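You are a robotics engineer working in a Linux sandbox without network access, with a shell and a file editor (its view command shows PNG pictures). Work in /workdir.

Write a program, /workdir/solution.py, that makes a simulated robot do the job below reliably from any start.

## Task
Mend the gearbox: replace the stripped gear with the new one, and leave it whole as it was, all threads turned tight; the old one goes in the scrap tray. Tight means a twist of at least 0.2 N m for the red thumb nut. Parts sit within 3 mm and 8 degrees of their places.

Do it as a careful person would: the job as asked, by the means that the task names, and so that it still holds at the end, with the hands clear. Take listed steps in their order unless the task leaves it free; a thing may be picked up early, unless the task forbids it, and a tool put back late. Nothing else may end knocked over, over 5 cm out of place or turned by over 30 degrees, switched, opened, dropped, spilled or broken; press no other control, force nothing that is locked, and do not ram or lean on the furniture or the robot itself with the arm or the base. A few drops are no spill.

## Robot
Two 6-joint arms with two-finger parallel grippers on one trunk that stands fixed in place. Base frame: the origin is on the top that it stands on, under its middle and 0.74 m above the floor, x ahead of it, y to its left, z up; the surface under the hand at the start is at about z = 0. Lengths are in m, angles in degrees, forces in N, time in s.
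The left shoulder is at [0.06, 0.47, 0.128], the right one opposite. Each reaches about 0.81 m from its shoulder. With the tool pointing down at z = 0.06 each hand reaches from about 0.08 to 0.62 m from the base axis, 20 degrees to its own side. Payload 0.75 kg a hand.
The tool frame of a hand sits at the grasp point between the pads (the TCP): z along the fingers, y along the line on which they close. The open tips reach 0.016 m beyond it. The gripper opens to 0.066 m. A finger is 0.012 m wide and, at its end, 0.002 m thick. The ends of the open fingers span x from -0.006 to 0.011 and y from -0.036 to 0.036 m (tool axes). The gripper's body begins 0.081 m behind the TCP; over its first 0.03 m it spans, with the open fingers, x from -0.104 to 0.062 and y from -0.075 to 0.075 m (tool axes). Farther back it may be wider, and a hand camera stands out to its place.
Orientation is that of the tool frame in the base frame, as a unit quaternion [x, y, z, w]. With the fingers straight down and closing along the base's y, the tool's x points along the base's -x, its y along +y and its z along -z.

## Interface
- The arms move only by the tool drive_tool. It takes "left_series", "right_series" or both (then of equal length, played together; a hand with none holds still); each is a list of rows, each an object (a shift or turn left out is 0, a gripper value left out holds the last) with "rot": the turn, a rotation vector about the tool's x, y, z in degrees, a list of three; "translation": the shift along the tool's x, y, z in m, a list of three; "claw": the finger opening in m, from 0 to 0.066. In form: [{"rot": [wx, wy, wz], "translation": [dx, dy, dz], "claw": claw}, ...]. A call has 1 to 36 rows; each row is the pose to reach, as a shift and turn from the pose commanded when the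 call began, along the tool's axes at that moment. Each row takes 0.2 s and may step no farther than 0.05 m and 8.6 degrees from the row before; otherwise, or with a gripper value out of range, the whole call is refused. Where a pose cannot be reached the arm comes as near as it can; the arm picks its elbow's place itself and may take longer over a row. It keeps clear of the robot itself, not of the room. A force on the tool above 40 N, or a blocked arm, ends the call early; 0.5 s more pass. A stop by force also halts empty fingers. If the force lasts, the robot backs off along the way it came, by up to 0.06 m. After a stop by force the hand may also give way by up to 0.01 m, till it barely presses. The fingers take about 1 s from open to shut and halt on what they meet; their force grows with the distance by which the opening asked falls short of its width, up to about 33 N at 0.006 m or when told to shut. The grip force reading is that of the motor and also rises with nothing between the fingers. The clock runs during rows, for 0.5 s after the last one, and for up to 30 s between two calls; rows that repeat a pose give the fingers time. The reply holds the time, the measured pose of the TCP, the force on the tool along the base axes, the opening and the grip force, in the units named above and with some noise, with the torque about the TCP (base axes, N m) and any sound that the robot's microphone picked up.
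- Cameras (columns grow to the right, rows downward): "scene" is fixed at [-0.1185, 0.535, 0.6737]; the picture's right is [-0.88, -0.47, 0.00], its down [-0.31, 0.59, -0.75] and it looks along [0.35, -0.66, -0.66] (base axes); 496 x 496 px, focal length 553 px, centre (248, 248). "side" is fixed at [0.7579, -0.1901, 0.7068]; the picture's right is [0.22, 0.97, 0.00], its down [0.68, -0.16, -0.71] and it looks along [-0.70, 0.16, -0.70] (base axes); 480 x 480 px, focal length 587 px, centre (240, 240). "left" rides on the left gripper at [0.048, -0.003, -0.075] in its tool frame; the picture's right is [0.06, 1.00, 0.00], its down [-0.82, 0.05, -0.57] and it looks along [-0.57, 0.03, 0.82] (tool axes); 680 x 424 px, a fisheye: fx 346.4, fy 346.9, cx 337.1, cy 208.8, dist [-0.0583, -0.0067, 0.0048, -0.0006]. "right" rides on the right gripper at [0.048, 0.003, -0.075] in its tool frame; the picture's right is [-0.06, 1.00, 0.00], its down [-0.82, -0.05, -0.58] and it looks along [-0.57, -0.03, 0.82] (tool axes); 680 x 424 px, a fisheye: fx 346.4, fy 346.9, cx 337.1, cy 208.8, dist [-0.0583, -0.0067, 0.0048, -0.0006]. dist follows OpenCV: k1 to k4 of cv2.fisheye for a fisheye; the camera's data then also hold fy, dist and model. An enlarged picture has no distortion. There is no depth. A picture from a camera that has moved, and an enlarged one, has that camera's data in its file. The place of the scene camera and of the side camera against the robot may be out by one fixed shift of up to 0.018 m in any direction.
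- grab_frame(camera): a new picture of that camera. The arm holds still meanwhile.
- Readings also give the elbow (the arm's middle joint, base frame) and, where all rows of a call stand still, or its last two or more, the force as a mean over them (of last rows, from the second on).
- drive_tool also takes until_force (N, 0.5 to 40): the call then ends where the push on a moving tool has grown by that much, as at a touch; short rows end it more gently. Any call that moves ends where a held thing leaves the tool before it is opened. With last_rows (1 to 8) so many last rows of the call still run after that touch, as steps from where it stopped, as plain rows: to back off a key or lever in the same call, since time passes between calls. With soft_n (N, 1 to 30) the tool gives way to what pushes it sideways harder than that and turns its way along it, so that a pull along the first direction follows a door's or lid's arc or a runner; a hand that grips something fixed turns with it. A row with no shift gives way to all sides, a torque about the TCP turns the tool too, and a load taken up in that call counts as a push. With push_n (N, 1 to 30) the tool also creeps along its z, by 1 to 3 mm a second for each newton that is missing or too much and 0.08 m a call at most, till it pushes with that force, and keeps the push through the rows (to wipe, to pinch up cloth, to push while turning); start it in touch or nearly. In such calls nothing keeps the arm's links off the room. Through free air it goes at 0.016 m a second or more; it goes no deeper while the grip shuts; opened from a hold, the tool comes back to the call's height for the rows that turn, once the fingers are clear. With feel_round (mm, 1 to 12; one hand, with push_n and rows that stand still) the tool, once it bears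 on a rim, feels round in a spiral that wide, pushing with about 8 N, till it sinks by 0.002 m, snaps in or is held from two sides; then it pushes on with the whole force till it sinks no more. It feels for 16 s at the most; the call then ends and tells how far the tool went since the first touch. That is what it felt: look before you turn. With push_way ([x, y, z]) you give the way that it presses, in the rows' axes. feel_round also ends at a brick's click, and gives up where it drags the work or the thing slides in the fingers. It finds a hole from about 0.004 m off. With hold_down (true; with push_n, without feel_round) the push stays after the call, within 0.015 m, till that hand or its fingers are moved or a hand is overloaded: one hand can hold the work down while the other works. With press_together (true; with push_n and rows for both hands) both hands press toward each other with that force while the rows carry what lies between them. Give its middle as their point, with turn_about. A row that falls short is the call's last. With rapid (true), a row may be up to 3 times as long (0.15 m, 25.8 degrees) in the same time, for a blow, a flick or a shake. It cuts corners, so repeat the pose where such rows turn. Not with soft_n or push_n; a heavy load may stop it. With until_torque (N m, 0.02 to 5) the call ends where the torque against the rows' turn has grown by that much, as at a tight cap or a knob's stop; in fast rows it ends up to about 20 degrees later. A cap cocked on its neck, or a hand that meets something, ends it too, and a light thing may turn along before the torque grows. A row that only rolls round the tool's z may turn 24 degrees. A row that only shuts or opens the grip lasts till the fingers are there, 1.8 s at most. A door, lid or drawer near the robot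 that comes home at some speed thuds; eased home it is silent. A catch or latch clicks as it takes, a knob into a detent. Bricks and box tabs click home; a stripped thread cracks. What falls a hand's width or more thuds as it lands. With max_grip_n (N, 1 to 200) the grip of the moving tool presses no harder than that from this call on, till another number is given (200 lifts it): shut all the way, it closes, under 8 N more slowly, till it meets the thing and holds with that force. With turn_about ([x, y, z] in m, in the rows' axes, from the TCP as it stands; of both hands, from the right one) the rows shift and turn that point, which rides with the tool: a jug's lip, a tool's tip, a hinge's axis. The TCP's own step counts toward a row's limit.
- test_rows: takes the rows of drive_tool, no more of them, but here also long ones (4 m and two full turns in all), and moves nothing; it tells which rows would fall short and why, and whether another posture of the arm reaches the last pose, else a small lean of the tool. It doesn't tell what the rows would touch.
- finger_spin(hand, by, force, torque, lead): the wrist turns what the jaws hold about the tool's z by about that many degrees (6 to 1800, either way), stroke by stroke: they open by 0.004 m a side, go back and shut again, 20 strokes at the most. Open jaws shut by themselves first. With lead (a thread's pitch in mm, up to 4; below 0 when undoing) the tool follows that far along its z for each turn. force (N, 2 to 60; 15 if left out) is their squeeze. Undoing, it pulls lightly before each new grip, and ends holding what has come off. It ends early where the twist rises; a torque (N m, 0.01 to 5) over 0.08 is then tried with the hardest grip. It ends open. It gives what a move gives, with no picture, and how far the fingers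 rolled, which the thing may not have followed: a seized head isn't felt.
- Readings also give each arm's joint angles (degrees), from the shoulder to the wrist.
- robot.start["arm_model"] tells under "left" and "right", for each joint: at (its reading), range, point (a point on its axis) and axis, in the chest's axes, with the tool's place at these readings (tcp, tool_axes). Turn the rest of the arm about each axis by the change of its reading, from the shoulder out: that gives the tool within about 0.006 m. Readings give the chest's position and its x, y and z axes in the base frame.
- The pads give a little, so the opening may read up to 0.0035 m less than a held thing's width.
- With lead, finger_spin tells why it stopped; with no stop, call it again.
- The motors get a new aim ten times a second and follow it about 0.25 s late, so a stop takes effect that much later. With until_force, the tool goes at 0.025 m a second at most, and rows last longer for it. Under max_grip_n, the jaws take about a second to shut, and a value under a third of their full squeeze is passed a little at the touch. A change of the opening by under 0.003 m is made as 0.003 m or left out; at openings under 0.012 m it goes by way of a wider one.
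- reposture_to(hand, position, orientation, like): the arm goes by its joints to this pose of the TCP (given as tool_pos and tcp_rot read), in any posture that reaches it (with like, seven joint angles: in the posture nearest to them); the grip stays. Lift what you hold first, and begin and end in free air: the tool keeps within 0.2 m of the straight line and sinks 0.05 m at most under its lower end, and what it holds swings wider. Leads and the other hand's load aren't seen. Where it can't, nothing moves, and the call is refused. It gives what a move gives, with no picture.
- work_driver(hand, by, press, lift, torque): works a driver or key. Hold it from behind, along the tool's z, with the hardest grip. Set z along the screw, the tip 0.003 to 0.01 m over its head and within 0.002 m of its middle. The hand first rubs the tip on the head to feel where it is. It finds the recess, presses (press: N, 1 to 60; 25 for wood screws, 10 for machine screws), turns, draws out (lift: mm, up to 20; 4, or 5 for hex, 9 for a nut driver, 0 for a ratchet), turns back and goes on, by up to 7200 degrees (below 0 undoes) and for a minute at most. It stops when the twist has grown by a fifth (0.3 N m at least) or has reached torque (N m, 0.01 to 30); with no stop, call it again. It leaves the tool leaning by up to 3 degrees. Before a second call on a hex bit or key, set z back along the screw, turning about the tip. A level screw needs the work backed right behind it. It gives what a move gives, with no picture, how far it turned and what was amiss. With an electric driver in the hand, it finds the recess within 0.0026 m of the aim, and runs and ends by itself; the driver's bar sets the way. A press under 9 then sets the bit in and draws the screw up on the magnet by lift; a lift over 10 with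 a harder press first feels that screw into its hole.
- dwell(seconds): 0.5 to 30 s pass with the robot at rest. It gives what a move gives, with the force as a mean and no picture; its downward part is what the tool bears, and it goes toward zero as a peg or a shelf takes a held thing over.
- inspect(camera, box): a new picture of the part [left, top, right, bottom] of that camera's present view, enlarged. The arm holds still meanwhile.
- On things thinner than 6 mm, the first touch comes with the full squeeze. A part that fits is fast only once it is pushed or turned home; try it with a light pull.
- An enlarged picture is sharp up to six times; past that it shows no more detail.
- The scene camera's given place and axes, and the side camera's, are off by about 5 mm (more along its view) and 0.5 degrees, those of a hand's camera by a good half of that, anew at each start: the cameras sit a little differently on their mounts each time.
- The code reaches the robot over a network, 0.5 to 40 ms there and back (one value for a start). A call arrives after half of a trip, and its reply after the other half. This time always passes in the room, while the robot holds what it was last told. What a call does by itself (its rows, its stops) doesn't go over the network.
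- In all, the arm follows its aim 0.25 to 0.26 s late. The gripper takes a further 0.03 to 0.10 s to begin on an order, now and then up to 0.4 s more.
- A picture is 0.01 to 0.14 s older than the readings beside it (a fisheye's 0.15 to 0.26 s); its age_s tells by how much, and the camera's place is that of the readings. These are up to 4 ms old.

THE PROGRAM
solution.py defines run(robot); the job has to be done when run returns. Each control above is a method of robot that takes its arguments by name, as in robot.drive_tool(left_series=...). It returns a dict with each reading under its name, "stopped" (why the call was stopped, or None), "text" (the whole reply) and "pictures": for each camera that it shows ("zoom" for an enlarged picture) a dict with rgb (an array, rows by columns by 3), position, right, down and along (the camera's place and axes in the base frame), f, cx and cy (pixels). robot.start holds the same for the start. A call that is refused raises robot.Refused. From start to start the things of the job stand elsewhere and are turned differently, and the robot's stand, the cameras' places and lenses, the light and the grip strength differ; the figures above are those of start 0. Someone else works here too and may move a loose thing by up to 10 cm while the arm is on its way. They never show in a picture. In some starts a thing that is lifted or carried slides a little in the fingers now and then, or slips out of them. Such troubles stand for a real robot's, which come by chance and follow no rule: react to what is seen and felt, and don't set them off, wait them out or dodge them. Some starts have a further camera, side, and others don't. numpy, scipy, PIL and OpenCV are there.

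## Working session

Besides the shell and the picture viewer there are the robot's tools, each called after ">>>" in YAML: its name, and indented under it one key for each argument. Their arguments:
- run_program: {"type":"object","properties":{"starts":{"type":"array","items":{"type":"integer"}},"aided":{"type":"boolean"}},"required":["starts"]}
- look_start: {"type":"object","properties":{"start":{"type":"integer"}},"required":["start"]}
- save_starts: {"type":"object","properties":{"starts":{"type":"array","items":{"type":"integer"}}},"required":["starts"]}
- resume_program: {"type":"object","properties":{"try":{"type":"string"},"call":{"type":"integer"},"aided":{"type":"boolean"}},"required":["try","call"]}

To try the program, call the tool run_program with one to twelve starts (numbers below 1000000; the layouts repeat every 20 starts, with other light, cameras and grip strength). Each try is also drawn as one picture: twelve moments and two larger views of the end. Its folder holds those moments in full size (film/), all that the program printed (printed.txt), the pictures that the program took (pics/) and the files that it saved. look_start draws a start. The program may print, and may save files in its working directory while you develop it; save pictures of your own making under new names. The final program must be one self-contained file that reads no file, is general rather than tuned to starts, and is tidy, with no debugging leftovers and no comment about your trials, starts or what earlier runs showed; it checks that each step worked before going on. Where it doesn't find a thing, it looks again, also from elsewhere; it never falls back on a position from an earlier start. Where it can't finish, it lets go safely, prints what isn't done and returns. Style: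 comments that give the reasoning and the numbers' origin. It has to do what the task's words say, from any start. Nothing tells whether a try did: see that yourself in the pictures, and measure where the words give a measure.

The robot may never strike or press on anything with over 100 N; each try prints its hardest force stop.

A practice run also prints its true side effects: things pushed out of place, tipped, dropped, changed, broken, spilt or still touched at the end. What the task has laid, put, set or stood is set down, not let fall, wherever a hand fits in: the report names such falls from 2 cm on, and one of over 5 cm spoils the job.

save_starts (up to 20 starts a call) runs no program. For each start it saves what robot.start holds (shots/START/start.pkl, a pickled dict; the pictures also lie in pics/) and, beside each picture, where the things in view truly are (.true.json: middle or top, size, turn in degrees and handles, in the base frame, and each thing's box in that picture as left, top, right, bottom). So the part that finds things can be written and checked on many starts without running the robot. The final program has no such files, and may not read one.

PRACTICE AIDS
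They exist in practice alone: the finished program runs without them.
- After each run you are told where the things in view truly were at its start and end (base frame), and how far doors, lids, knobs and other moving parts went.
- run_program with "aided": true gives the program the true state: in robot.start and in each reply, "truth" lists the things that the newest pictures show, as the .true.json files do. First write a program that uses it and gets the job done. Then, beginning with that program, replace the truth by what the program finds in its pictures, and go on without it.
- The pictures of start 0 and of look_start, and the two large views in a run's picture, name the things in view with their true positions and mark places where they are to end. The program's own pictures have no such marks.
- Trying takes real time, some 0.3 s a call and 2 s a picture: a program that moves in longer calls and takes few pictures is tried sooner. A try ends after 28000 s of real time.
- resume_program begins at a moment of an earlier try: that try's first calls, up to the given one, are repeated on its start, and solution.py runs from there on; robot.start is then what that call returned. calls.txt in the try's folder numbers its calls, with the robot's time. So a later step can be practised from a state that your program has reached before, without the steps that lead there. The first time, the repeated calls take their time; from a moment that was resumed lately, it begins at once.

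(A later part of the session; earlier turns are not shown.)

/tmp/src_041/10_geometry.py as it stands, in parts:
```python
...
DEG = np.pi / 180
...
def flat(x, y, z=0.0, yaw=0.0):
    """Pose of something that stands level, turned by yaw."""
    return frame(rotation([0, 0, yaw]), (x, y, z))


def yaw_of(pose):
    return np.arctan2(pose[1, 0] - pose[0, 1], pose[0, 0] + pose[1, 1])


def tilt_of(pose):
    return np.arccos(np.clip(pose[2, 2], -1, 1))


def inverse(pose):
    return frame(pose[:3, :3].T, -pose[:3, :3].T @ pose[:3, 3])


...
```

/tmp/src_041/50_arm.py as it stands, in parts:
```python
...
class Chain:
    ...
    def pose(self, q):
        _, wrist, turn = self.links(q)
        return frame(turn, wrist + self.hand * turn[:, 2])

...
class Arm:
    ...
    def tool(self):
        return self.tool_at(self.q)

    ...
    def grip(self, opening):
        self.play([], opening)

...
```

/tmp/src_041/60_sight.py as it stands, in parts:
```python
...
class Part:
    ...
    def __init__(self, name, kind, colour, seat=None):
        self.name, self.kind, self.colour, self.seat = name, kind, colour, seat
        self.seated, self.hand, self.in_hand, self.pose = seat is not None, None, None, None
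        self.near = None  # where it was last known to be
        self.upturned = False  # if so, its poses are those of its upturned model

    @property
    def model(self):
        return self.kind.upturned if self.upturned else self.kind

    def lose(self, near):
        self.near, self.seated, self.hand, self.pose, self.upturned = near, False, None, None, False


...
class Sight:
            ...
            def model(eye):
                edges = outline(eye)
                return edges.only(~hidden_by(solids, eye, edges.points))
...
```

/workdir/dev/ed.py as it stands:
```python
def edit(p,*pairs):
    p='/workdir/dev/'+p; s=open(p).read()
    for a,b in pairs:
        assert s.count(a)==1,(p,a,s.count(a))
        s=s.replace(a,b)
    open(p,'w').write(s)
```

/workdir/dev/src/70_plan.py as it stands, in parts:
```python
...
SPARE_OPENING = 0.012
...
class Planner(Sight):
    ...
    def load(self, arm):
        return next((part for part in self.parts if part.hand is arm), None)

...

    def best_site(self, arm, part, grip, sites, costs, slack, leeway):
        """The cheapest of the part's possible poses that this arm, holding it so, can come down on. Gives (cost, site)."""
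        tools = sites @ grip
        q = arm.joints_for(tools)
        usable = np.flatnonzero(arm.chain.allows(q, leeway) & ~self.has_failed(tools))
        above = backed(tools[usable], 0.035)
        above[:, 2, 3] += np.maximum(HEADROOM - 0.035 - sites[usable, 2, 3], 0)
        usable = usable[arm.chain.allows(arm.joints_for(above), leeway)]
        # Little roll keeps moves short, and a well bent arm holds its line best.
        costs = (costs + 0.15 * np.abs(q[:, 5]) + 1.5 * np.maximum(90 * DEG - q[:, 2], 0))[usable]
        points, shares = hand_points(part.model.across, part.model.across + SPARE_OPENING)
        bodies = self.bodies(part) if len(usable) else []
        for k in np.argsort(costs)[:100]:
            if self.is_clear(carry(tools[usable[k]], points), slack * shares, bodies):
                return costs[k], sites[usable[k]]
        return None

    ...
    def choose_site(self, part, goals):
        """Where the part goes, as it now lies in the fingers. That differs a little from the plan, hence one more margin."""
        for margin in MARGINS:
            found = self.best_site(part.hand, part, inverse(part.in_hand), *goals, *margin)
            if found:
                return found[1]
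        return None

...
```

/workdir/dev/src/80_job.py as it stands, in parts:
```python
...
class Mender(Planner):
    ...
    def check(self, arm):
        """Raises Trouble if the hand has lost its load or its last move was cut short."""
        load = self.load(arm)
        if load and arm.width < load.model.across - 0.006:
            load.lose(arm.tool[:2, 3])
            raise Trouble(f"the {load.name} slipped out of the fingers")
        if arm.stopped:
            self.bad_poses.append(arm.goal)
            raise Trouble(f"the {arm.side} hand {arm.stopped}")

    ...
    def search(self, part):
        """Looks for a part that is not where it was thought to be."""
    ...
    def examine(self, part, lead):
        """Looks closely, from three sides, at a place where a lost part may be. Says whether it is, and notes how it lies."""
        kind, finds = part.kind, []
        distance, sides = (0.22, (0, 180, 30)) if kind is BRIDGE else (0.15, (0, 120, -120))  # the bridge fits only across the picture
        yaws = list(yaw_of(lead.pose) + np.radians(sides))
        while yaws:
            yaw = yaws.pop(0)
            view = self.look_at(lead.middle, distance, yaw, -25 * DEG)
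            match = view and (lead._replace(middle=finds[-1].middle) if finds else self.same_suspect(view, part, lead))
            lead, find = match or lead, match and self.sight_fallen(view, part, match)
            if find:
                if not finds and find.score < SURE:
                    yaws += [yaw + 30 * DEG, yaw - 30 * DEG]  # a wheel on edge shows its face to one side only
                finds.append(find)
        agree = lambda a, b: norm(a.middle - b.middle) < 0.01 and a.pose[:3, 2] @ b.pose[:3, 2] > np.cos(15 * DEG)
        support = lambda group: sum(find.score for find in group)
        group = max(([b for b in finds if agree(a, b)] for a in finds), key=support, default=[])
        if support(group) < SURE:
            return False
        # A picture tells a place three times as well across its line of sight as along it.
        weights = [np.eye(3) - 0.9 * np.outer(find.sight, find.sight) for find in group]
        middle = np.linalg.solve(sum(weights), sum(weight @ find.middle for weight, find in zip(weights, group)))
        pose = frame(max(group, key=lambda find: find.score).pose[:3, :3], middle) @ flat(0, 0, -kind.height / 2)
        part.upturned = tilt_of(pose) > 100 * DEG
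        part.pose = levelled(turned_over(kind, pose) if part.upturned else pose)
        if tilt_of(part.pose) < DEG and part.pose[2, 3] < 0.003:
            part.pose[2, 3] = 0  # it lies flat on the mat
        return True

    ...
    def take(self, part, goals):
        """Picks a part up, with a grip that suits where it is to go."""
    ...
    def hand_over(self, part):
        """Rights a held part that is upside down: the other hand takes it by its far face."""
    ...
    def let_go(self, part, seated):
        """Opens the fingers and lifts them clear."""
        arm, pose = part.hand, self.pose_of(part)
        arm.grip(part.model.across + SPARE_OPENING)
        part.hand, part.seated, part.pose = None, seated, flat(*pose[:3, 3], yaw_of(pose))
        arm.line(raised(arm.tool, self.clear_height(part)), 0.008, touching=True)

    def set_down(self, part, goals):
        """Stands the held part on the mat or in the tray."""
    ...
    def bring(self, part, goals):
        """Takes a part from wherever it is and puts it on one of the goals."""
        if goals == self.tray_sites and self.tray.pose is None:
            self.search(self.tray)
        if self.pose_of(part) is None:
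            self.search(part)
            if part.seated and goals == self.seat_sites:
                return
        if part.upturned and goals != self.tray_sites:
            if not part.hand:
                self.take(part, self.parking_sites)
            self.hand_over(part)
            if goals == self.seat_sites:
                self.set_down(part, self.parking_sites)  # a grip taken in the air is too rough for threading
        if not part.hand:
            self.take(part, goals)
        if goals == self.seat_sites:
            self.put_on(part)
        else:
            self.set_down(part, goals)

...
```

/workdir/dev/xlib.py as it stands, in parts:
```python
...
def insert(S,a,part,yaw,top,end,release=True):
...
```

```bash
cd /workdir/dev; cat src/10_geometry.py src/20_view.py
```

```text
from collections import namedtuple

import cv2
import numpy as np
from scipy import ndimage
from scipy.spatial.transform import Rotation

UP = np.array([0.0, 0.0, 1.0])
DEG = np.pi / 180


class Trouble(Exception):
    """A step did not work. The caller tries again or gives the job up."""


# ---------------------------------------------------------------- rigid motions

def frame(turn=None, at=(0, 0, 0)):
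    """4 x 4 pose from a rotation matrix and a position."""
    pose = np.eye(4)
    if turn is not None:
        pose[:3, :3] = turn
    pose[:3, 3] = at
    return pose


def rotation(vector):
    return cv2.Rodrigues(np.asarray(vector, float))[0]


def rotvec(matrix):
    return Rotation.from_matrix(matrix[:3, :3]).as_rotvec()


def swing_onto(a, b):
    """The shortest rotation that takes one unit vector to another."""
    axis = np.cross(a, b)
    return rotation(axis * np.arctan2(norm(axis), a @ b) / (norm(axis) + 1e-12))


def flat(x, y, z=0.0, yaw=0.0):
    """Pose of something that stands level, turned by yaw."""
    return frame(rotation([0, 0, yaw]), (x, y, z))


def yaw_of(pose):
    return np.arctan2(pose[1, 0] - pose[0, 1], pose[0, 0] + pose[1, 1])


def tilt_of(pose):
    return np.arccos(np.clip(pose[2, 2], -1, 1))


def inverse(pose):
    return frame(pose[:3, :3].T, -pose[:3, :3].T @ pose[:3, 3])


def carry(pose, points):
    return np.asarray(points, float) @ pose[:3, :3].T + pose[:3, 3]


def raised(pose, height):
    return frame(pose[:3, :3], pose[:3, 3] + height * UP)


def levelled(pose):
    """The pose without its tilt, where that is no more than a picture's error."""
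    return flat(*pose[:3, 3], yaw_of(pose)) if tilt_of(pose) < 5 * DEG else pose


def nudged(pose, step):
    """The pose shifted by step[:3] and turned about its own origin by step[3:]."""
    return frame(rotation(step[3:6]) @ pose[:3, :3], pose[:3, 3] + step[:3])


def gap(goal, pose):
    """The step that nudged() needs to bring pose to goal."""
    return np.r_[goal[:3, 3] - pose[:3, 3], rotvec(goal[:3, :3] @ pose[:3, :3].T)]


def squared_up(matrix):
    u, _, v = np.linalg.svd(np.asarray(matrix, float))
    return u @ v


def norm(v):
    return np.linalg.norm(v, axis=-1)


def unit(v):
    return v / norm(v)


def wrapped(angle, period=2 * np.pi):
    return (angle + period / 2) % period - period / 2


def jacobian(fun, x, step=1e-5):
    base = fun(x)
    return base, np.stack([(fun(x + step * e) - base) / step for e in np.eye(len(x))], -1)


def lattice(*axes):
    """All combinations of the axes' values, one to a row."""
    return np.stack(np.meshgrid(*axes, indexing="ij"), -1).reshape(-1, len(axes)).astype(float)


def span(reach, step):
    """Values from -reach to reach, with 0 among them."""
    n = int(np.ceil(reach / step - 1e-9))
    return np.arange(-n, n + 1) * step


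class Belief:
    """One joint Gaussian estimate of all that the pictures calibrate, in named blocks."""

    def __init__(self):
        self.x, self.cov, self.blocks = np.zeros(0), np.zeros((0, 0)), {}

    def add(self, name, spread):
        self.blocks[name] = slice(len(self.x), len(self.x) + len(spread))
        self.x, self.cov = np.pad(self.x, (0, len(spread))), np.pad(self.cov, (0, len(spread)))
        self.loosen(name, spread)

    def of(self, name, x=None):
        return (self.x if x is None else x)[self.blocks[name]]

    def loosen(self, name, spread, keep=1.0):
        """Keeps that share of a block's value and adds fresh uncertainty to it."""
        block = self.blocks[name]
        self.x[block] *= keep
        self.cov[block] *= keep
        self.cov[:, block] *= keep
        self.cov[block, block] += np.diag(np.square(spread))


# ---------------------------------------------------------------- pictures

class View:
    """One picture with its lens. `pose` is the camera's place: as read, until a better one is known."""

    def __init__(self, picture):
        self.rgb = cv2.GaussianBlur(picture["rgb"].astype(np.float32), (0, 0), 0.6)
        self.size = np.array(self.rgb.shape[1::-1])
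        axes = np.array([picture["right"], picture["down"], picture["along"]]).T
        self.pose = frame(squared_up(axes), picture["position"])
        self.focal = np.array([picture["f"], picture.get("fy", picture["f"])])
        self.centre = np.array([picture["cx"], picture["cy"]]) - 0.5  # array indices name the pixels' middles
        self.dist = picture["dist"] if picture.get("model") == "fisheye" else None
        self.free = np.ones(self.rgb.shape[:2], np.uint8)
        self.fits = []  # DEV
        if self.dist is not None:
            # The fisheye's round border lies about 345 px from its centre.
            self.free[:] = 0
            cv2.circle(self.free, tuple(int(c) for c in self.centre), 330, 1, -1)

    def _bend(self, angle):
        a, k = angle * angle, self.dist
        return 1 + a * (k[0] + a * (k[1] + a * (k[2] + a * k[3])))

    def pixels(self, points):
        """Where points, given in the camera's frame, lie in the picture."""
        xy, z = points[..., :2], points[..., 2:]
        if self.dist is None:
            return self.centre + self.focal * xy / np.maximum(z, 1e-4)
        radius = norm(xy)[..., None] + 1e-12
        angle = np.minimum(np.arctan2(radius, z), 1.5)
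        return self.centre + self.focal * xy / radius * angle * self._bend(angle)

    def project(self, points):
        """The same for points in the base frame."""
        return self.pixels(carry(inverse(self.pose), points))

    def ground(self, pixels, height):
        """Where the pixels' rays meet the level plane at that height."""
        xy = (np.asarray(pixels, float) - self.centre) / self.focal
        radius = norm(xy)[..., None] + 1e-12
        angle = np.arctan(radius)
        if self.dist is not None:
            for _ in range(8):
                angle = radius / self._bend(angle)
        rays = np.concatenate([xy / radius * np.sin(angle), np.cos(angle)], -1) @ self.pose[:3, :3].T
        return self.pose[:3, 3] + rays * (height - self.pose[2, 3]) / np.minimum(rays[..., 2:], -1e-3)

    def colours(self, pixels):
        p = np.asarray(pixels, np.float32).reshape(-1, 2)
        grid = np.pad(p, ((0, -len(p) % 256), (0, 0))).reshape(-1, 256, 2)  # remap wants a picture-shaped map
        found = cv2.remap(self.rgb, grid, None, cv2.INTER_LINEAR, borderMode=cv2.BORDER_REPLICATE)
        return found.reshape(-1, 3)[:len(p)].reshape(np.shape(pixels)[:-1] + (3,))

    def shows(self, pixels, margin=3):
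        """Which pixels lie in the picture and are not hidden by the hand or its load."""
        inside = np.all((pixels >= margin) & (pixels < self.size - margin), -1)
        p = np.clip(pixels, 0, self.size - 1).astype(int)
        return inside & (self.free[p[..., 1], p[..., 0]] > 0)

    def hide(self, points, grow=3):
        """Marks the convex hull of points (base frame) as hidden."""
        hull = cv2.convexHull(np.clip(self.project(points), -5000, 5000).astype(np.int32))
        cv2.fillConvexPoly(self.free, hull, 0)
        cv2.polylines(self.free, [hull], True, 0, 2 * grow)


def light(rgb):
    return rgb.mean(-1) + 8


def tint(rgb, name):
    """How strongly a colour leans to a hue, whatever the brightness (grey is 0)."""
    r, g, b = rgb[..., 0], rgb[..., 1], rgb[..., 2]
    lead = {"green": lambda: g - np.maximum(r, b), "blue": lambda: b - np.maximum(r, g),
            "red": lambda: r - np.maximum(g, b), "yellow": lambda: np.minimum(r, g) - b}[name]()
    return lead / light(rgb)


def is_mat(rgb):
    return (tint(rgb, "green") > 0.12) & (light(rgb) > 35)


# ---------------------------------------------------------------- fitting outlines

# Kinds of edge: the mix of red, green and blue that falls from inside to
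# outside, and a test of the colours on the two sides. The further kind "any"
# takes whatever change of colour it meets.
EDGE_KINDS = {
    "on_mat": ((0.5, -1, 0.5), lambda i, o: is_mat(o) & (tint(i, "green") < 0.6 * tint(o, "green"))),
    "pale": ((0.33, 0.34, 0.33), lambda i, o: (light(i) > 1.3 * light(o)) & (tint(i, "yellow") < 0.2)
             & (np.maximum(tint(o, "blue"), tint(o, "red")) < 0.3)),
    "brass": ((0.5, 0.5, -1), lambda i, o: (tint(i, "yellow") > 0.08) & (tint(o, "yellow") < 0.6 * tint(i, "yellow"))),
    "blue": ((-0.5, -0.5, 1), lambda i, o: (tint(i, "blue") > 0.25) & (tint(o, "blue") < 0.6 * tint(i, "blue"))),
    "red": ((1, -0.5, -0.5), lambda i, o: (tint(i, "red") > 0.4) & (tint(o, "red") < 0.5 * tint(i, "red"))),
    "dark": ((-0.33, -0.34, -0.33), lambda i, o: light(o) > 1.25 * light(i)),
}


class Edges:
    """Points on a model's edges, each with its tangent, its outward side and its kind."""

    FIELDS = ("points", "along", "out", "kind")

    def __init__(self, pieces):
        for k, name in enumerate(self.FIELDS):
            setattr(self, name, np.concatenate([piece[k] for piece in pieces]))

    def only(self, keep):
        return Edges([[getattr(self, name)[keep] for name in self.FIELDS]])

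    def moved(self, pose):
        turn = pose[:3, :3].T
        return carry(pose, self.points), self.along @ turn, self.out @ turn, self.kind


def edge_piece(points, along, out, kind):
    along, out = np.broadcast_to(along, points.shape), np.broadcast_to(out, points.shape)
    return points, along, out, np.array([kind] * len(points), object)


def line_edge(a, b, out, kind, spacing=0.003):
    a, b = np.asarray(a, float), np.asarray(b, float)
    n = max(2, int(norm(b - a) / spacing))
    return edge_piece(a + (np.arange(n)[:, None] + 0.5) / n * (b - a), (b - a) / norm(b - a), np.array(out, float), kind)


def radial(angles):
    return np.c_[np.cos(angles), np.sin(angles), 0 * angles]


def hole_edge(centre, radius, n=12):
    out = radial(np.arange(n) * 2 * np.pi / n)
    return edge_piece(centre + radius * out, np.cross(UP, out), -out, "any")


def seek_edges(view, edges, reach):
    """Searches across edges (camera frame). Gives the pixels found, their normals, and which were found and shown."""
    at = view.pixels(edges.points)
    along = view.pixels(edges.points + 1e-4 * edges.along) - at
    along /= norm(along)[:, None] + 1e-12
    normal = np.c_[-along[:, 1], along[:, 0]]
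    normal *= np.sign(np.sum(normal * (view.pixels(edges.points + 1e-4 * edges.out) - at), 1))[:, None]
    # Half-pixel steps; the slope is taken over 2 px and the two sides' colours 2.5 px away.
    offsets = np.arange(-reach - 3, reach + 3.01, 0.5)
    across = at[:, None] + offsets[:, None] * normal[:, None]
    profile = sum(view.colours(across + s * along[:, None]) for s in (-0.8, 0, 0.8)) / 3
    slope, allowed = np.zeros((len(at), len(offsets) - 10)), np.zeros((len(at), len(offsets) - 10), bool)
    for kind in set(edges.kind):
        these = edges.kind == kind
        p = profile[these]
        change = p[:, 3:-7] - p[:, 7:-3]
        if kind == "any":
            slope[these], allowed[these] = norm(change) / np.sqrt(3), True
        else:
            mix, test = EDGE_KINDS[kind]
            slope[these], allowed[these] = change @ np.array(mix, np.float32), test(p[:, :-10], p[:, 10:])
    offsets = offsets[5:-5]
    peak = (slope[:, 1:-1] >= slope[:, :-2]) & (slope[:, 1:-1] > slope[:, 2:]) & (slope[:, 1:-1] > 3)
    score = slope[:, 1:-1] * (peak & allowed[:, 1:-1]) / (1 + (offsets[1:-1] / reach) ** 2)
    rows, best = np.arange(len(at)), score.argmax(1) + 1
    a, b, c = (slope[rows, best + k] for k in (-1, 0, 1))
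    shift = offsets[best] + 0.25 * (a - c) / np.minimum(a - 2 * b + c, -1e-6)
    found = at + np.clip(shift, -reach, reach)[:, None] * normal
    shown = view.shows(at) & (profile.min((1, 2)) < 240)  # where all is burnt out to white, no edge can show
    return found, normal, (score.max(1) > 0) & view.shows(found) & shown, shown


class Fit:
    """Result of fit_edges: parameters, their covariance, and how many and what share of the edges were met."""

    def __init__(self, x, cov, met=0, share=0.0):
        self.x, self.cov, self.met, self.share = x, cov, met, share


def fit_edges(view, models, place, x, cov, reaches, guess=None):
    """Moves rigid bodies until their edges lie on the picture's.

    place(x) gives each body's pose in the camera's frame, and its model gives
    its Edges as an eye at some place sees them. x and cov are the prior;
    `reaches` are the search ranges in pixels, round by round.
    """
    prior, mean = np.linalg.inv(cov), x
    x = np.array(x if guess is None else guess, float)
    for reach in reaches:
        poses = place(x)
        bodies = [model(inverse(pose)[:3, 3]) for model, pose in zip(models, poses)]
        found, normal, valid, shown = seek_edges(view, Edges([b.moved(p) for b, p in zip(bodies, poses)]), reach)
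        if valid.sum() < 8:
            return Fit(mean, cov)

        def misses(v):
            points = np.vstack([carry(pose, body.points) for body, pose in zip(bodies, place(v))])
            return np.sum((view.pixels(points) - found) * normal, 1)

        miss, slope = jacobian(misses, x)
        for scale in np.maximum(0.5, reach * np.array([0.5, 0.3, 0.15])):
            # Robust weights: a wrong edge far from the model has almost no pull.
            # Neighbouring samples share their errors, so each counts as 1.5 px at best.
            weight = valid / (1 + (miss / scale) ** 2) ** 2 / max(scale, 1.5) ** 2
            information = slope.T @ (slope * weight[:, None]) + prior
            x = x - np.linalg.solve(information, slope.T @ (weight * miss) + prior @ (x - mean))
            miss = misses(x)
    met = valid & (np.abs(miss) < 1.0)
    fit = Fit(x, np.linalg.inv(information), int(met.sum()), met.sum() / max(shown.sum(), 1))
    fit.debug = (view.pixels(np.vstack([carry(p, b.points) for b, p in zip(bodies, place(x))])), valid, shown, miss)  # DEV
    return fit


def outline_scores(view, edges, poses, across):
    """For each pose (camera frame): how plainly the colour changes across the model's edges, from 0 to 1."""
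    samples = np.stack([edges.points - across * edges.out, edges.points + across * edges.out])
    at = view.pixels(np.einsum("nij,kpj->knpi", poses[:, :3, :3], samples, optimize=True) + poses[:, None, :3, 3])
    inside, outside = view.colours(at)
    change, shown = norm(inside - outside), view.shows(at).all(0)
    # A pose that shows few of its edges must not win by chance.
    return (change / (change + 0.3 * light(inside + outside)) * shown).sum(1) / (shown.sum(1) + 0.15 * len(edges.points))
```

```bash
cd /workdir/dev; cat src/30_models.py; cat dbg.py; cat hx.py; cat sab.py
```

```text
# ---------------------------------------------------------------- solids

# A solid is an upright prism with a rounded rectangle as its plan:
# (x, y, half length, half width, rounding radius, bottom, top). The rounding
# adds to the rectangle, so a cylinder has half sizes of zero.

def pillar(x, y, radius, bottom, top):
    return x, y, 0.0, 0.0, radius, bottom, top


def block(x0, x1, y0, y1, bottom, top):
    return (x0 + x1) / 2, (y0 + y1) / 2, (x1 - x0) / 2, (y1 - y0) / 2, 0.0, bottom, top


def plan_distances(solids, points):
    """Seen from above: the distance of each point (column) from each solid (row); below zero inside."""
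    s = np.asarray(solids, float)[:, None]
    side = np.abs(points[:, :2] - s[..., :2]) - s[..., 2:4]
    return norm(np.maximum(side, 0)) + np.minimum(side.max(-1), 0) - s[..., 4]


def hidden_by(solids, eye, points, margin=0.001):
    """Which points the solids hide from an eye above them: each sight line is tried at several heights."""
    hidden = np.zeros(len(points), bool)
    ray = (eye - points) / np.maximum(eye[2] - points[:, 2:], 1e-3)
    for x, y, dx, dy, radius, bottom, top in solids:
        heights = np.linspace(bottom, top, 2 + int((top - bottom) / 0.004))[:, None]
        climb = heights - points[:, 2]
        side = np.abs(points[:, :2] + climb[..., None] * ray[:, :2] - (x, y)) - (dx, dy)
        hidden |= ((climb > 0.0015) & (heights < eye[2]) & (norm(np.maximum(side, 0)) < radius + margin)).any(0)
    return hidden


def skin(solids, spacing=0.008):
    """Points on the upper and lower rims of the solids."""
    points = []
    for x, y, dx, dy, radius, bottom, top in solids:
        out = radial(np.arange(24) * 15 * DEG + 0.01)[:, :2]
        corners = (x, y) + np.sign(out) * (dx, dy) + radius * out
        for a, b in zip(corners, np.roll(corners, -1, 0)):
            line = np.linspace(a, b, int(np.ceil(norm(b - a) / spacing)), endpoint=False)
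            points += [(*p, z) for p in line for z in (bottom, top)]
    return np.array(points)


def box_outline(eye, centre, half, top, bottom, kind, corner=0.0, spacing=0.003):
    """Outline of a level box: its foot on the sides that face the eye, its top on the others."""
    pieces = []
    for axis in (0, 1):
        for sign in (-1, 1):
            out, along = sign * np.eye(3)[axis], np.eye(3)[1 - axis] * (half[1 - axis] - corner - 0.0005)
            middle = np.r_[centre, 0] + out * half[axis]
            middle[2] = bottom if (eye - middle) @ out > 0 else top
            pieces.append(line_edge(middle - along, middle + along, out, kind, spacing))
    return pieces


# ---------------------------------------------------------------- the gearbox

# All sizes in this section and the next were measured in close pictures.
# Gearbox frame: on the bench under the bridge's middle, y along the bridge
# toward the motor's end, x toward the motor's side.
STUD_Y, STUD_TOP, POST_TOP = (0.084, -0.084), 0.092, 0.065
SHAFT_Y, SHAFT_TOP, SHOULDER_Z = (0.034, -0.002, -0.038), 0.076, (0.020, 0.031, 0.042)
BRIDGE_TOP = 0.074
FIXTURE = [block(-0.044, 0.099, -0.126, 0.126, 0.0, 0.008), block(-0.044, 0.042, -0.126, 0.126, 0.0, 0.014)]  # plate; blocks and bolts
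CASE_SOLIDS = [pillar(0, y, 0.0075, 0.014, POST_TOP) for y in STUD_Y] \
    + [pillar(0, y, 0.003, POST_TOP, STUD_TOP) for y in STUD_Y] \
    + [pillar(0, y, 0.007, 0.014, z) for y, z in zip(SHAFT_Y, SHOULDER_Z)] \
    + [pillar(0, y, 0.003, z, SHAFT_TOP) for y, z in zip(SHAFT_Y, SHOULDER_Z)] \
    + [block(0.028, 0.095, 0.046, 0.079, 0.010, 0.043), block(-0.013, 0.028, 0.057, 0.067, 0.020, 0.031)]  # motor, worm
# The robot's own camera mast, and an arm's foot with the room that the robot's guard keeps round it.
MAST = [pillar(0, 0, 0.046, 0, 0.035), pillar(0, 0, 0.035, 0, 0.075), pillar(0, 0, 0.022, 0, 0.9)]
FOOT = [pillar(0, 0, 0.118, 0, 0.03), pillar(0, 0, 0.092, 0, 0.17)]
# The six brass blocks leave the case 1.4 mm of play each way: (x, y, half sizes).
BLOCKS = [(x, y, 0.0042, 0.0133) for x in (-0.0374, 0.0374) for y in (-0.026, 0.026)] \
    + [(0.0, y, 0.0123, 0.0042) for y in (-0.1035, 0.1035)]


def fixture_edges(eye):
    pieces = box_outline(eye, (0.0275, 0), (0.0714, 0.1259), 0.007, 0.002, "on_mat")
    for x, y, dx, dy in BLOCKS:
        pieces += box_outline(eye, (x, y), (dx, dy), 0.0145, 0.0145, "brass", spacing=0.002)
    return Edges(pieces)


def case_edges(eye):
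    return Edges(box_outline(eye, (0, 0), (0.032, 0.098), 0.014, 0.014, "pale", 0.008, 0.002))


# ---------------------------------------------------------------- the loose parts

# A part's frame lies in the middle of its underside, with z up.

class Wheel:
    """A toothed or lobed disc with a bore. Its teeth reach from the height `foot` up to `thickness`.

    `profile` is half a tooth: (radius, share of the pitch from its middle).
    """

    def __init__(self, teeth, profile, foot, thickness, solids, bore, **sizes):
        self.__dict__.update(sizes)
        self.period, self.foot, self.thickness = 2 * np.pi / teeth, foot, thickness
        self.solids, self.height = solids, solids[-1][-1]
        self.plan, self.bore = solids[:1], [hole_edge(self.height * UP, bore, 24)] if bore else []
        radius, share = np.array(profile).T
        self.radii = np.tile(np.r_[radius[::-1], radius], teeth)
        self.angles = (np.arange(teeth)[:, None] + np.r_[-share[::-1], share]).ravel() * self.period
        corners = self.radii[:, None] * radial(self.angles)
        step = np.roll(corners, -1, 0) - corners
        along = step / norm(step)[:, None]
        self.rim = Edges([edge_piece(corners + step / 2, along, np.cross(along, UP), "any")])

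    def edges(self, eye):
        """The upper rim and the bore, and the lower rim where the sight line passes the teeth."""
        probe = self.rim.points + 0.0003 * self.rim.out
        sight = probe + np.linspace(0, (self.thickness - self.foot) / eye[2], 8)[:, None, None] * (eye - probe)
        rim = np.interp(np.arctan2(sight[..., 1], sight[..., 0]), self.angles, self.radii, period=2 * np.pi)
        foot = self.rim.only((norm(sight[..., :2]) > rim).all(0) & (np.sum((eye - probe) * self.rim.out, 1) > 0.1 * eye[2]))
        edges = Edges([foot.moved(flat(0, 0, self.foot)), self.rim.moved(flat(0, 0, self.thickness))] + self.bore)
        return edges.only(~hidden_by(self.solids[1:], eye, edges.points)) if self.solids[1:] else edges


# `across` is the width where the fingers take it, `tip_height` how high their
# ends stay over its underside, and `grip_height` the middle of what they touch.
# A gear is taken by its pinion or hexagon hub, which no neighbour covers.
TEETH = 34, [(0.0265, 0.125), (0.0237, 0.37)]
LOBES = 8, [(0.0139, 0.04), (0.0139, 0.13), (0.0132, 0.27), (0.0127, 0.42)]
GEAR = Wheel(*TEETH, 0.0, 0.010, [pillar(0, 0, 0.0265, 0, 0.010), pillar(0, 0, 0.012, 0.010, 0.022)], 0.0033,
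             across=0.019, tip_height=0.0118, grip_height=0.017, pin_top=SHAFT_TOP)
NUT = Wheel(*LOBES, 0.006, 0.015, [pillar(0, 0, 0.014, 0, 0.015)], 0.0033,
            across=0.026, tip_height=0.0025, grip_height=0.0105, pin_top=STUD_TOP)
# The same, fallen upside down: the gear stands on its hub and is taken by its rim, and
# the nut shows its collar. On this side the bores are countersunk and have no crisp edge.
GEAR.upturned = Wheel(*TEETH, 0.012, 0.022, [pillar(0, 0, 0.0265, 0, 0.022)], None,
                      across=0.050, tip_height=0.0125, grip_height=0.017)
NUT.upturned = Wheel(*LOBES, 0.0, 0.009, [pillar(0, 0, 0.014, 0, 0.009), pillar(0, 0, 0.008, 0.009, 0.015)], None,
                     across=0.026, tip_height=0.0015, grip_height=0.005)


class Bridge:
    """The bearing bridge, along y. Its label lies toward +y, and its holes fit that way only."""
    period, foot, thickness, height = 2 * np.pi, 0.0, 0.009, 0.009
    across, tip_height, grip_height, pin_top = 0.030, 0.0013, 0.005, STUD_TOP
    solids = plan = [(0, 0, 0.005, 0.088, 0.010, 0, 0.009)]
    label = lattice(span(0.003, 0.003), 0.059 + span(0.008, 0.004), [0.009])
    holes = [hole_edge(np.array([0, y, 0.009]), 0.0034) for y in STUD_Y + SHAFT_Y]

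    def edges(self, eye):
        out = radial(np.arange(7.5, 360, 15) * DEG)
        corners = np.sign(out) * (0.005, 0.088, 0) + 0.010 * out
        corners[:, 2] = np.where(np.sum((eye - corners) * out, 1) > 0, 0.0005, 0.0085)
        return Edges(box_outline(eye, (0, 0), (0.015, 0.098), 0.0085, 0.0005, "blue", 0.010) + self.holes
                     + [edge_piece(corners, np.cross(UP, out), out, "blue")])


class Tray:
    period, height, thickness, floor = np.pi, 0.030, 0.030, 0.004
    plan = [block(-0.065, 0.065, -0.055, 0.055, 0, 0.03)]
    solids = [block(x, x + 0.006, -0.055, 0.055, 0, 0.03) for x in (-0.065, 0.059)] \
        + [block(-0.065, 0.065, y, y + 0.006, 0, 0.03) for y in (-0.055, 0.049)]

    def edges(self, eye):
        return Edges(box_outline(eye, (0, 0), (0.065, 0.055), 0.030, 0.0, "red", 0.004, 0.004))


BRIDGE, TRAY = Bridge(), Tray()
BRIDGE.upturned = BRIDGE


def turned_over(model, pose):
    """The same place of a part, with its other face counted as the top."""
    return pose @ frame(rotation([0, np.pi, 0]), model.height * UP)


# ---------------------------------------------------------------- the hand

# The finger's outline in the tool frame, triangulated from pictures at several
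# openings: (x, y outward from the pad's face, z).
TIP_FRONT, TIP_BACK = (0.0087, -0.0001, 0.0152), (-0.0012, -0.0001, 0.0152)
OUTER_EDGE = (0.0087, 0.0018, 0.0152), (0.0135, 0.0122, -0.0088)
INNER_EDGE_END = (-0.0142, 0.0035, -0.0208)
TIP = np.array([0.0037, 0.0, 0.0156])  # the middle between the fingers' ends
TIP_HALF_WIDTH = 0.005
# Sections of a finger, (z, x from, x to, y from, y to), and the boxes of the
# hand's body, (x, y and z ranges), both read from side views.
FINGER_SECTIONS = np.array([(0.0156, -0.0012, 0.0087, 0, 0.002), (-0.039, -0.021, 0.023, 0.005, 0.025),
                            (-0.050, -0.023, 0.031, 0.006, 0.0265), (-0.072, -0.016, 0.024, 0.007, 0.0265)])
BODY_BOXES = [((-0.016, 0.025), (-0.075, 0.075), (-0.100, -0.070)),  # rail
              ((0.025, 0.064), (-0.012, 0.012), (-0.092, -0.068)),  # camera
              ((-0.110, -0.036), (-0.025, 0.025), (-0.142, -0.096)),  # housing on the back
              ((-0.036, 0.030), (-0.030, 0.030), (-0.230, -0.085))]  # motor and wrist
BODY_POINTS = np.vstack([lattice(*[np.linspace(a, b, 2 + int((b - a) / d)) for (a, b), d in zip(box, (0.014, 0.014, 0.05))])
                         for box in BODY_BOXES])
# Points all round a finger, closer together than a stud is thick.
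FINGER_SKIN = np.vstack([skin([block(*[np.interp(-z, -FINGER_SECTIONS[:, 0], c) for c in FINGER_SECTIONS.T[1:]], z, z)], 0.005)[::2]
                         for z in np.linspace(0.0156, -0.072, 23)])


def on_finger(points, side, width):
    return (np.asarray(points, float) + (0, width / 2, 0)) * (1, side, 1)


def finger_edges(width):
    pieces = []
    for side in (-1, 1):
        front, back, end, a, b = on_finger([TIP_FRONT, TIP_BACK, INNER_EDGE_END, *OUTER_EDGE], side, width)
        pieces += [line_edge(a, b, (0.5, side * 0.5, 0.5), "dark", 0.001),
                   line_edge(front - [0.001, 0, 0], back + [0.001, 0, 0], (0, -side * 0.7, 0.7), "dark", 0.0007),
                   line_edge(back, end, (-0.7, -side * 0.7, 0), "dark", 0.0015)]
    return Edges(pieces)


def hide_fingers(view, tool, width):
    """Masks both fingers, each as a blade and a root."""
    blade = [TIP_FRONT, TIP_BACK, OUTER_EDGE[0], (0.0165, 0.019, -0.024), (-0.0175, 0.0044, -0.030), (-0.0285, 0.0075, -0.060)]
    root = [(0.0165, 0.005, -0.024), (0.020, 0.005, -0.032), (0.020, 0.030, -0.032), (0.020, 0.070, -0.032),
            (-0.0285, 0.0075, -0.060), (0.015, 0.070, -0.068), (0.015, 0.008, -0.068)]
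    for side in (-1, 1):
        for shape in (blade, root):
            view.hide(carry(tool, on_finger(shape, side, width)))
import json,glob,pickle,sys,time
def _src(*names):
    import glob
    return ''.join(open(f).read() for f in sorted(glob.glob('/workdir/dev/src/*.py')) if not names or any(n in f for n in names))
exec(_src())
np.set_printoptions(precision=4,suppress=True,linewidth=200)
def load(f):
    f=f[:-4] if f.endswith('.png') else f
    d=json.load(open(f+'.json')); d['rgb']=cv2.imread(f+'.png')[:,:,::-1].copy(); return d
def draw(view,fit,scale=2,crop=None,gamma=0.7):
    im=(255*(np.clip(view.rgb[:,:,::-1],0,255)/255)**gamma).astype('uint8'); im[view.free==0]//=2
    im=cv2.resize(im,None,fx=scale,fy=scale,interpolation=cv2.INTER_CUBIC)
    for f in (fit if isinstance(fit,list) else [fit]):
        if f is None or not hasattr(f,'debug'): continue
        for a,v,s,m in zip(*f.debug):
            if s: cv2.circle(im,tuple(((a+.5)*scale*16-8).astype(int)),16,(0,255,0) if v and abs(m)<1.0 else (0,160,255) if v else (0,0,255),-1,cv2.LINE_AA,4)
    if crop: im=im[max(0,int(crop[1]*scale)):int(crop[3]*scale),max(0,int(crop[0]*scale)):int(crop[2]*scale)]
    return np.ascontiguousarray(im)
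def montage(ims,cols,out='/tmp/m.png',labels=None):
    h=max(i.shape[0] for i in ims); w=max(i.shape[1] for i in ims)
    ims=[np.pad(i,((0,h-i.shape[0]),(0,w-i.shape[1]),(0,0))) for i in ims]
    for i,l in zip(ims,labels or []): cv2.putText(i,str(l),(5,15),0,0.5,(0,255,255),1)
    while len(ims)%cols: ims.append(ims[0]*0)
    cv2.imwrite(out,np.vstack([np.hstack(ims[i:i+cols]) for i in range(0,len(ims),cols)]))
def ck(path):
    import io
    st=pickle.load(open('/workdir/shots/%d/start.pkl'%(int(path.split('start')[1].split('/')[0])%20),'rb'))
    class U(pickle.Unpickler):
        def persistent_load(s,p): return None if p in('robot','n:','reply') else globals()[p[2:]]
    M=U(open(path,'rb')).load()[1]
    for p in M.parts:
        if 'model' in p.__dict__: p.kind=p.__dict__.pop('model'); p.upturned=False
    return M
def moves(d):
    L=pickle.load(open(d+'/moves.pkl','rb'))
    ns=[int(l.split()[0]) for l in open(d+'/calls.txt') if 'drive_tool' in l][-len(L):]
    return dict(zip(ns,L))
def say(*a): print(*a)
def mm(v): return (np.asarray(v)*1e3).round(1)
def picfile(d,n):
    vs=sorted(int(f[-7:-4]) for f in glob.glob(d+'/v*.jpg'))
    ps=sorted((f for f in glob.glob(d+'/pics/*.png') if '/000_' not in f),key=lambda f:int(f.split('/')[-1].split('_')[0]))
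    return ps[len(ps)-len(vs)+vs.index(n)]


# ---- dev helpers (never in the final program)
import pickle, base64, time, zlib
np.set_printoptions(precision=3,suppress=True,linewidth=200)
class Counted:
    def __init__(s,robot,n=0): s.__dict__.update(r=robot,n=n,start=robot.start,Refused=robot.Refused,truth=robot.start.get('truth',[]),clock=0)
    def __getattr__(s,name):
        f=getattr(s.r,name)
        def g(**k):
            out=f(**k); s.n+=1
            if out.get('truth') and out.get('pictures'): s.truth=out['truth']
            s.clock=out.get('clock',s.clock)
            return out
        return g
class _P(pickle.Pickler):
    def persistent_id(s,o):
        if isinstance(o,Counted): return 'robot'
        if isinstance(o,type) and o.__name__ in globals() and globals()[o.__name__] is o and o.__module__==Counted.__module__: return 'c:'+o.__name__
        for n in ('GEAR','NUT','BRIDGE','TRAY','is_pale','is_black','is_brown','is_red','is_blue'):
            if o is globals()[n]: return 'c:'+n
        if isinstance(o,View): return 'n:'
        if isinstance(o,dict) and 'pictures' in o and 'text' in o: return 'reply'
def checkpoint(robot,name,state):
    with open('ck_%s.pkl'%name,'wb') as f: _P(f).dump((robot.n,state))
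    print('CK',name,'call',robot.n,'t',robot.clock)
def restore(robot,blob):
    import io
    c=Counted(robot)
    class U(pickle.Unpickler):
        def persistent_load(s,p): return c if p=='robot' else robot.start if p=='reply' else None if p=='n:' else globals()[p[2:]]
    n,state=U(io.BytesIO(zlib.decompress(base64.b64decode(blob)))).load()
    c.n=n
    for p in state.parts:
        if 'model' in p.__dict__: p.kind=p.__dict__.pop('model'); p.upturned=False
    return c,state
def tr(robot,*names):
    return [(t['name'][:6],t['centre'],t['yaw'],t['tilt']) for t in robot.truth if any(n in t['name'] for n in names) and 'centre' in t]

def fresh(robot,n):
    c=Counted(robot,n); c.start={**pickle.loads(zlib.decompress(base64.b64decode(BLOB))),**c.dwell(seconds=.5)}; return c
def draw(view,scale=1.5):
    im=(255*(np.clip(view.rgb[:,:,::-1],0,255)/255)**.7).astype('uint8'); im[view.free==0]//=2
    im=cv2.resize(im,None,fx=scale,fy=scale,interpolation=cv2.INTER_CUBIC)
    for f in view.fits:
        if not hasattr(f,'debug'): continue
        for a,v,s,m in zip(*f.debug):
            if s: cv2.circle(im,tuple(((a+.5)*scale*16-8).astype(int)),16,(0,255,0) if v and abs(m)<1.0 else (0,160,255) if v else (0,0,255),-1,cv2.LINE_AA,4)
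    return im
def mm(v): return (np.asarray(v)*1e3).round(1)
class Sab(Counted):
    """practice only: opens the claw in the course of a crossing"""
    armed=None
    def drive_tool(s,**k):
        key=next(iter(k)); rows=k[key]
        if s.armed is not None and len(rows)>6:
            n=int(s.armed*(len(rows)-4)); s.armed=None
            rows=[dict(r) for r in rows[:n+3]]; rows[n]['claw']=0.066
            Counted.__getattr__(s,'drive_tool')(**{key:rows})
            out=Counted.__getattr__(s,'drive_tool')(**{key:[{'claw':0.0}]}); out['stopped']='slip'; return out
        return Counted.__getattr__(s,'drive_tool')(**k)
def sabotage(robot,M,say):
    import builtins
    robot.__class__=Sab; done=set()
    rng=np.random.default_rng(SEED+int(1e4*abs(robot.start['left_tool_pos'][0]+robot.start['right_tool_pos'][1])))
    follow=Arm.follow
    def f(a,path,touching=False,**k):
        if not touching and len(path)>5 and M.load(a) and len(M.steps) not in done:
            done.add(len(M.steps))
            if rng.uniform()<CHANCE: robot.armed=rng.uniform(0.1,0.8)
        out=follow(a,path,touching,**k); robot.armed=None; return out
    Arm.follow=f
    ex=Mender.examine
    def examine(s,part,lead):
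        ok=ex(s,part,lead)
        name='thumb nut' if part.kind is NUT else part.name
        ts=sorted((t for t in robot.truth if name in t['name'] and 'centre' in t),key=lambda t:norm(np.array(t['centre'][:2])-lead.middle[:2]))
        m=part.name[:3]+' lead %s'%mm(carry(inverse(s.gearbox()),lead.middle)).round()
        if ts: m+=' true %s t%d'%(mm(carry(inverse(s.gearbox()),ts[0]['centre'])).round(),ts[0]['tilt'])
        if ok: m+=' seen %s t%d %s'%(mm(carry(inverse(s.gearbox())@part.pose,part.model.height/2*UP)).round(),tilt_of(part.pose)/DEG,'UPT'*int(part.upturned))
        say('EXAMINE',m); return ok
    Mender.examine=examine
```

```bash
cd /workdir/dev; cp -r src /tmp/src_042; cat ed.py; cat > /tmp/e.py <<'EOF'
import sys; sys.path.insert(0,'/workdir/dev')
from ed import edit
edit('src/80_job.py',
("""        if load and arm.width < load.model.across - 0.006:
            load.lose(arm.tool[:2, 3])
""","""        if load and arm.width < load.model.across - 0.006:
            arm.grip(load.model.across + SPARE_OPENING)  # the fingers may have shut on its shaft, and would lift the case by that
            load.lose(arm.tool[:2, 3])
"""),
("""        if tilt_of(part.pose) < DEG and part.pose[2, 3] < 0.003:
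            part.pose[2, 3] = 0  # it lies flat on the mat
""","""        part.askew = part.upturned or tilt_of(part.pose) > DEG
        if tilt_of(part.pose) < DEG and part.pose[2, 3] < 0.003:
            part.pose[2, 3] = 0  # it lies flat on the mat
"""),
("""        part.hand, part.seated, part.pose = None, seated, flat(*pose[:3, 3], yaw_of(pose))
""","""        part.hand, part.seated, part.pose, part.askew = None, seated, flat(*pose[:3, 3], yaw_of(pose)), part.upturned
"""),
("""        if part.upturned and goals != self.tray_sites:
            if not part.hand:
                self.take(part, self.parking_sites)
            self.hand_over(part)
            if goals == self.seat_sites:
                self.set_down(part, self.parking_sites)  # a grip taken in the air is too rough for threading
""","""        if part.askew and goals != self.tray_sites:
            # A grip taken at a slant or in the air is too rough for threading, so the part first stands on the mat.
            if not part.hand:
                self.take(part, self.parking_sites)
            if part.upturned:
                self.hand_over(part)
            self.set_down(part, self.parking_sites)
            if goals == self.parking_sites:
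                return
"""))
edit('src/60_sight.py',
("""        self.upturned = False  # if so, its poses are those of its upturned model
""","""        self.askew = False  # it has fallen and does not stand level and upright
        self.upturned = False  # if so, its poses are those of its upturned model
"""),
("""        self.near, self.seated, self.hand, self.pose, self.upturned = near, False, None, None, False
""","""        self.near, self.hand, self.pose = near, None, None
        self.seated = self.askew = self.upturned = False
"""))
edit('src/70_plan.py',
("""    def best_site(self, arm, part, grip, sites, costs, slack, leeway):
        \"\"\"The cheapest of the part's possible poses that this arm, holding it so, can come down on. Gives (cost, site).\"\"\"
""","""    def best_site(self, arm, part, grip, sites, costs, slack, leeway, most=100):
        \"\"\"The cheapest of the part's possible poses that this arm, holding it so, can come down on. Gives (cost, site).\"\"\"
"""),
("np.argsort(costs)[:100]","np.argsort(costs)[:most]"),
("inverse(part.in_hand), *goals, *margin)","inverse(part.in_hand), *goals, *margin, most=3000)"))
EOF
python3 /tmp/e.py; grep -n "upturned" src/80_job.py
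cd /workdir; grep -h "   part \|   load " runs/04[0-2]_*/log.txt | awk '{print}' | head -5
python3 - <<'EOF'
import glob,re,collections
import numpy as np
P=collections.defaultdict(list)
for f in sorted(glob.glob('/workdir/runs/0[34][0-9]_*/log.txt')):
    n=int(f.split('/')[-2][:3])
    if n<36: continue
    for l in open(f):
        m=re.search(r'\[(\d+) \d+\]\s+(part|load) (\w+ ?\w*?) (\d\.\d+) ',l)
        if m: P[(m[2],m[3])].append((float(m[4]),f.split('/')[-2],m[1]))
for k,v in sorted(P.items()):
    v.sort(); print(k,len(v),[ (a,b[:3]+b[9:],c) for a,b,c in v if 0.35<a<0.68][:14])
EOF
```

```text
def edit(p,*pairs):
    p='/workdir/dev/'+p; s=open(p).read()
    for a,b in pairs:
        assert s.count(a)==1,(p,a,s.count(a))
        s=s.replace(a,b)
    open(p,'w').write(s)
203:        part.upturned = tilt_of(pose) > 100 * DEG
204:        part.pose = levelled(turned_over(kind, pose) if part.upturned else pose)
205:        part.askew = part.upturned or tilt_of(part.pose) > DEG
234:                part.pose, part.upturned = turned_over(part.kind, part.pose), not part.upturned
306:        part.upturned = False
348:        part.hand, part.seated, part.pose, part.askew = None, seated, flat(*pose[:3, 3], yaw_of(pose)), part.upturned
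435:            if part.upturned:
[170 387]    part bridge 0.88 [0.1 0.8 0.3] z 65.3
[195 465]    part bridge 0.86 [-0.5 -0.2 -0.1] z 4.8
[206 484]    load bridge 0.76 [ 0.9 -0.7 -0.2] tilt 0.5 w 29.5 10
[225 574]    load bridge 0.91 [-0.7  0.1  2. ] tilt 4.2 w 29.3 2
[229 586]    load bridge 0.99 [-0.3  0.1  0.7] tilt 0.4 w 29.3 1
('load', 'bridge') 34 [(0.43, '042112', '232'), (0.64, '042114', '414')]
('load', 'first nut') 27 []
('load', 'middle gear') 39 []
('load', 'new gear') 14 []
('load', 'output gear') 39 []
('load', 'second nut') 28 []
('load', 'stripped gear') 12 []
('part', 'bridge') 82 [(0.67, '042112', '223')]
('part', 'first nut') 116 [(0.41, '041100', '447'), (0.41, '041102', '521'), (0.53, '042116', '558')]
('part', 'middle gear') 87 [(0.36, '042110', '357'), (0.37, '041107', '342'), (0.38, '042110', '220'), (0.4, '042115', '341'), (0.45, '041105', '335'), (0.45, '042108', '362'), (0.46, '042112', '282'), (0.48, '041105', '331'), (0.48, '042109', '358'), (0.52, '041105', '218')]
('part', 'new gear') 33 [(0.37, '04042', '434')]
('part', 'output gear') 84 [(0.37, '041104', '436'), (0.4, '04042', '566'), (0.41, '042115', '398')]
('part', 'scrap tray') 12 []
('part', 'second nut') 121 [(0.36, '042108', '653'), (0.38, '041101', '171'), (0.49, '041100', '550'), (0.49, '041106', '478')]
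('part', 'stripped gear') 41 [(0.36, '041107', '483'), (0.36, '041107', '835'), (0.37, '041107', '679'), (0.39, '041107', '619'), (0.6, '042113', '255'), (0.65, '041104', '273'), (0.66, '042109', '301'), (0.66, '042115', '277'), (0.67, '041106', '260'), (0.67, '042108', '302'), (0.67, '042116', '368')]
```

```bash
cd /workdir; python3 - <<'EOF'
import glob,re,collections
import numpy as np
P=collections.defaultdict(list)
for f in sorted(glob.glob('/workdir/runs/0[234][0-9]_*/log.txt')):
    n=int(f.split('/')[-2][:3])
    if n<28 or n>35: continue
    L=open(f).read().split('\n')
    for i,l in enumerate(L):
        m=re.search(r'\[(\d+) \d+\]\s+(part|load) (\w+ ?\w*?) (\d\.\d+) ',l)
        if m: P[(m[2],m[3])].append((float(m[4]),f.split('/')[-2],m[1],'T' if any('TROUBLE' in x for x in L[i:i+3]) else ''))
for k,v in sorted(P.items()):
    v.sort(); print(k,len(v),[ (a,b[:3]+'_'+b[9:],c+t) for a,b,c,t in v if a<0.68][:24])
EOF
ls runs | tail -60 | tr '\n' ' '
```

```text
('load', 'bridge') 67 []
('load', 'first nut') 61 [(0.64, '030_21', '121'), (0.64, '030_22', '96'), (0.65, '030_23', '131'), (0.66, '030_24', '358')]
('load', 'middle gear') 56 [(0.32, '031_21', '228'), (0.32, '031_21', '228')]
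('load', 'new gear') 35 [(0.5, '035_51', '309'), (0.52, '035_51', '312'), (0.53, '035_51', '318'), (0.55, '035_51', '315'), (0.59, '035_51', '306'), (0.62, '035_51', '341'), (0.64, '033_34', '289')]
('load', 'output gear') 56 []
('load', 'second nut') 60 [(0.6, '030_24', '156'), (0.6, '030_24', '156'), (0.66, '030_27', '181')]
('load', 'stripped gear') 27 []
('part', 'bridge') 115 []
('part', 'first nut') 239 [(0.59, '030_23', '122'), (0.61, '030_22', '363'), (0.62, '030_22', '360'), (0.64, '030_23', '80T'), (0.66, '030_22', '85')]
('part', 'middle gear') 113 [(0.0, '035_52', '350T'), (0.07, '030_28', '300T')]
('part', 'new gear') 61 [(0.1, '033_41', '264T'), (0.19, '035_42', '262T'), (0.24, '035_51', '349T'), (0.6, '035_51', '353'), (0.64, '033_34', '299'), (0.66, '035_52', '346')]
('part', 'output gear') 115 [(0.12, '035_43', '317T'), (0.17, '035_47', '320T'), (0.37, '030_21', '216'), (0.41, '030_21', '212T')]
('part', 'scrap tray') 27 []
('part', 'second nut') 239 [(0.61, '030_24', '147'), (0.64, '030_22', '478'), (0.64, '030_24', '105'), (0.67, '030_28', '174')]
('part', 'stripped gear') 54 [(0.62, '031_29', '225'), (0.62, '033_33', '237'), (0.62, '033_34', '259'), (0.63, '031_27', '254'), (0.65, '033_39', '227'), (0.66, '030_24', '235'), (0.67, '031_21', '244'), (0.67, '035_43', '249')]
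027_start9 028_start0 029_start12 030_start21 030_start22 030_start23 030_start24 030_start27 030_start28 031_start21 031_start27 031_start29 031_start30 031_start31 031_start32 031_start35 031_start36 032_start32 033_start20 033_start25 033_start26 033_start32 033_start33 033_start34 033_start37 033_start38 033_start39 033_start41 034_start38 035_start42 035_start43 035_start47 035_start48 035_start51 035_start52 035_start54 035_start58 036_start43 037_start42 038_start33 039_start58 040_start42 041_start100 041_start101 041_start102 041_start103 041_start104 041_start105 041_start106 041_start107 042_start108 042_start109 042_start110 042_start111 042_start112 042_start113 042_start114 042_start115 042_start116 042_start117 
```

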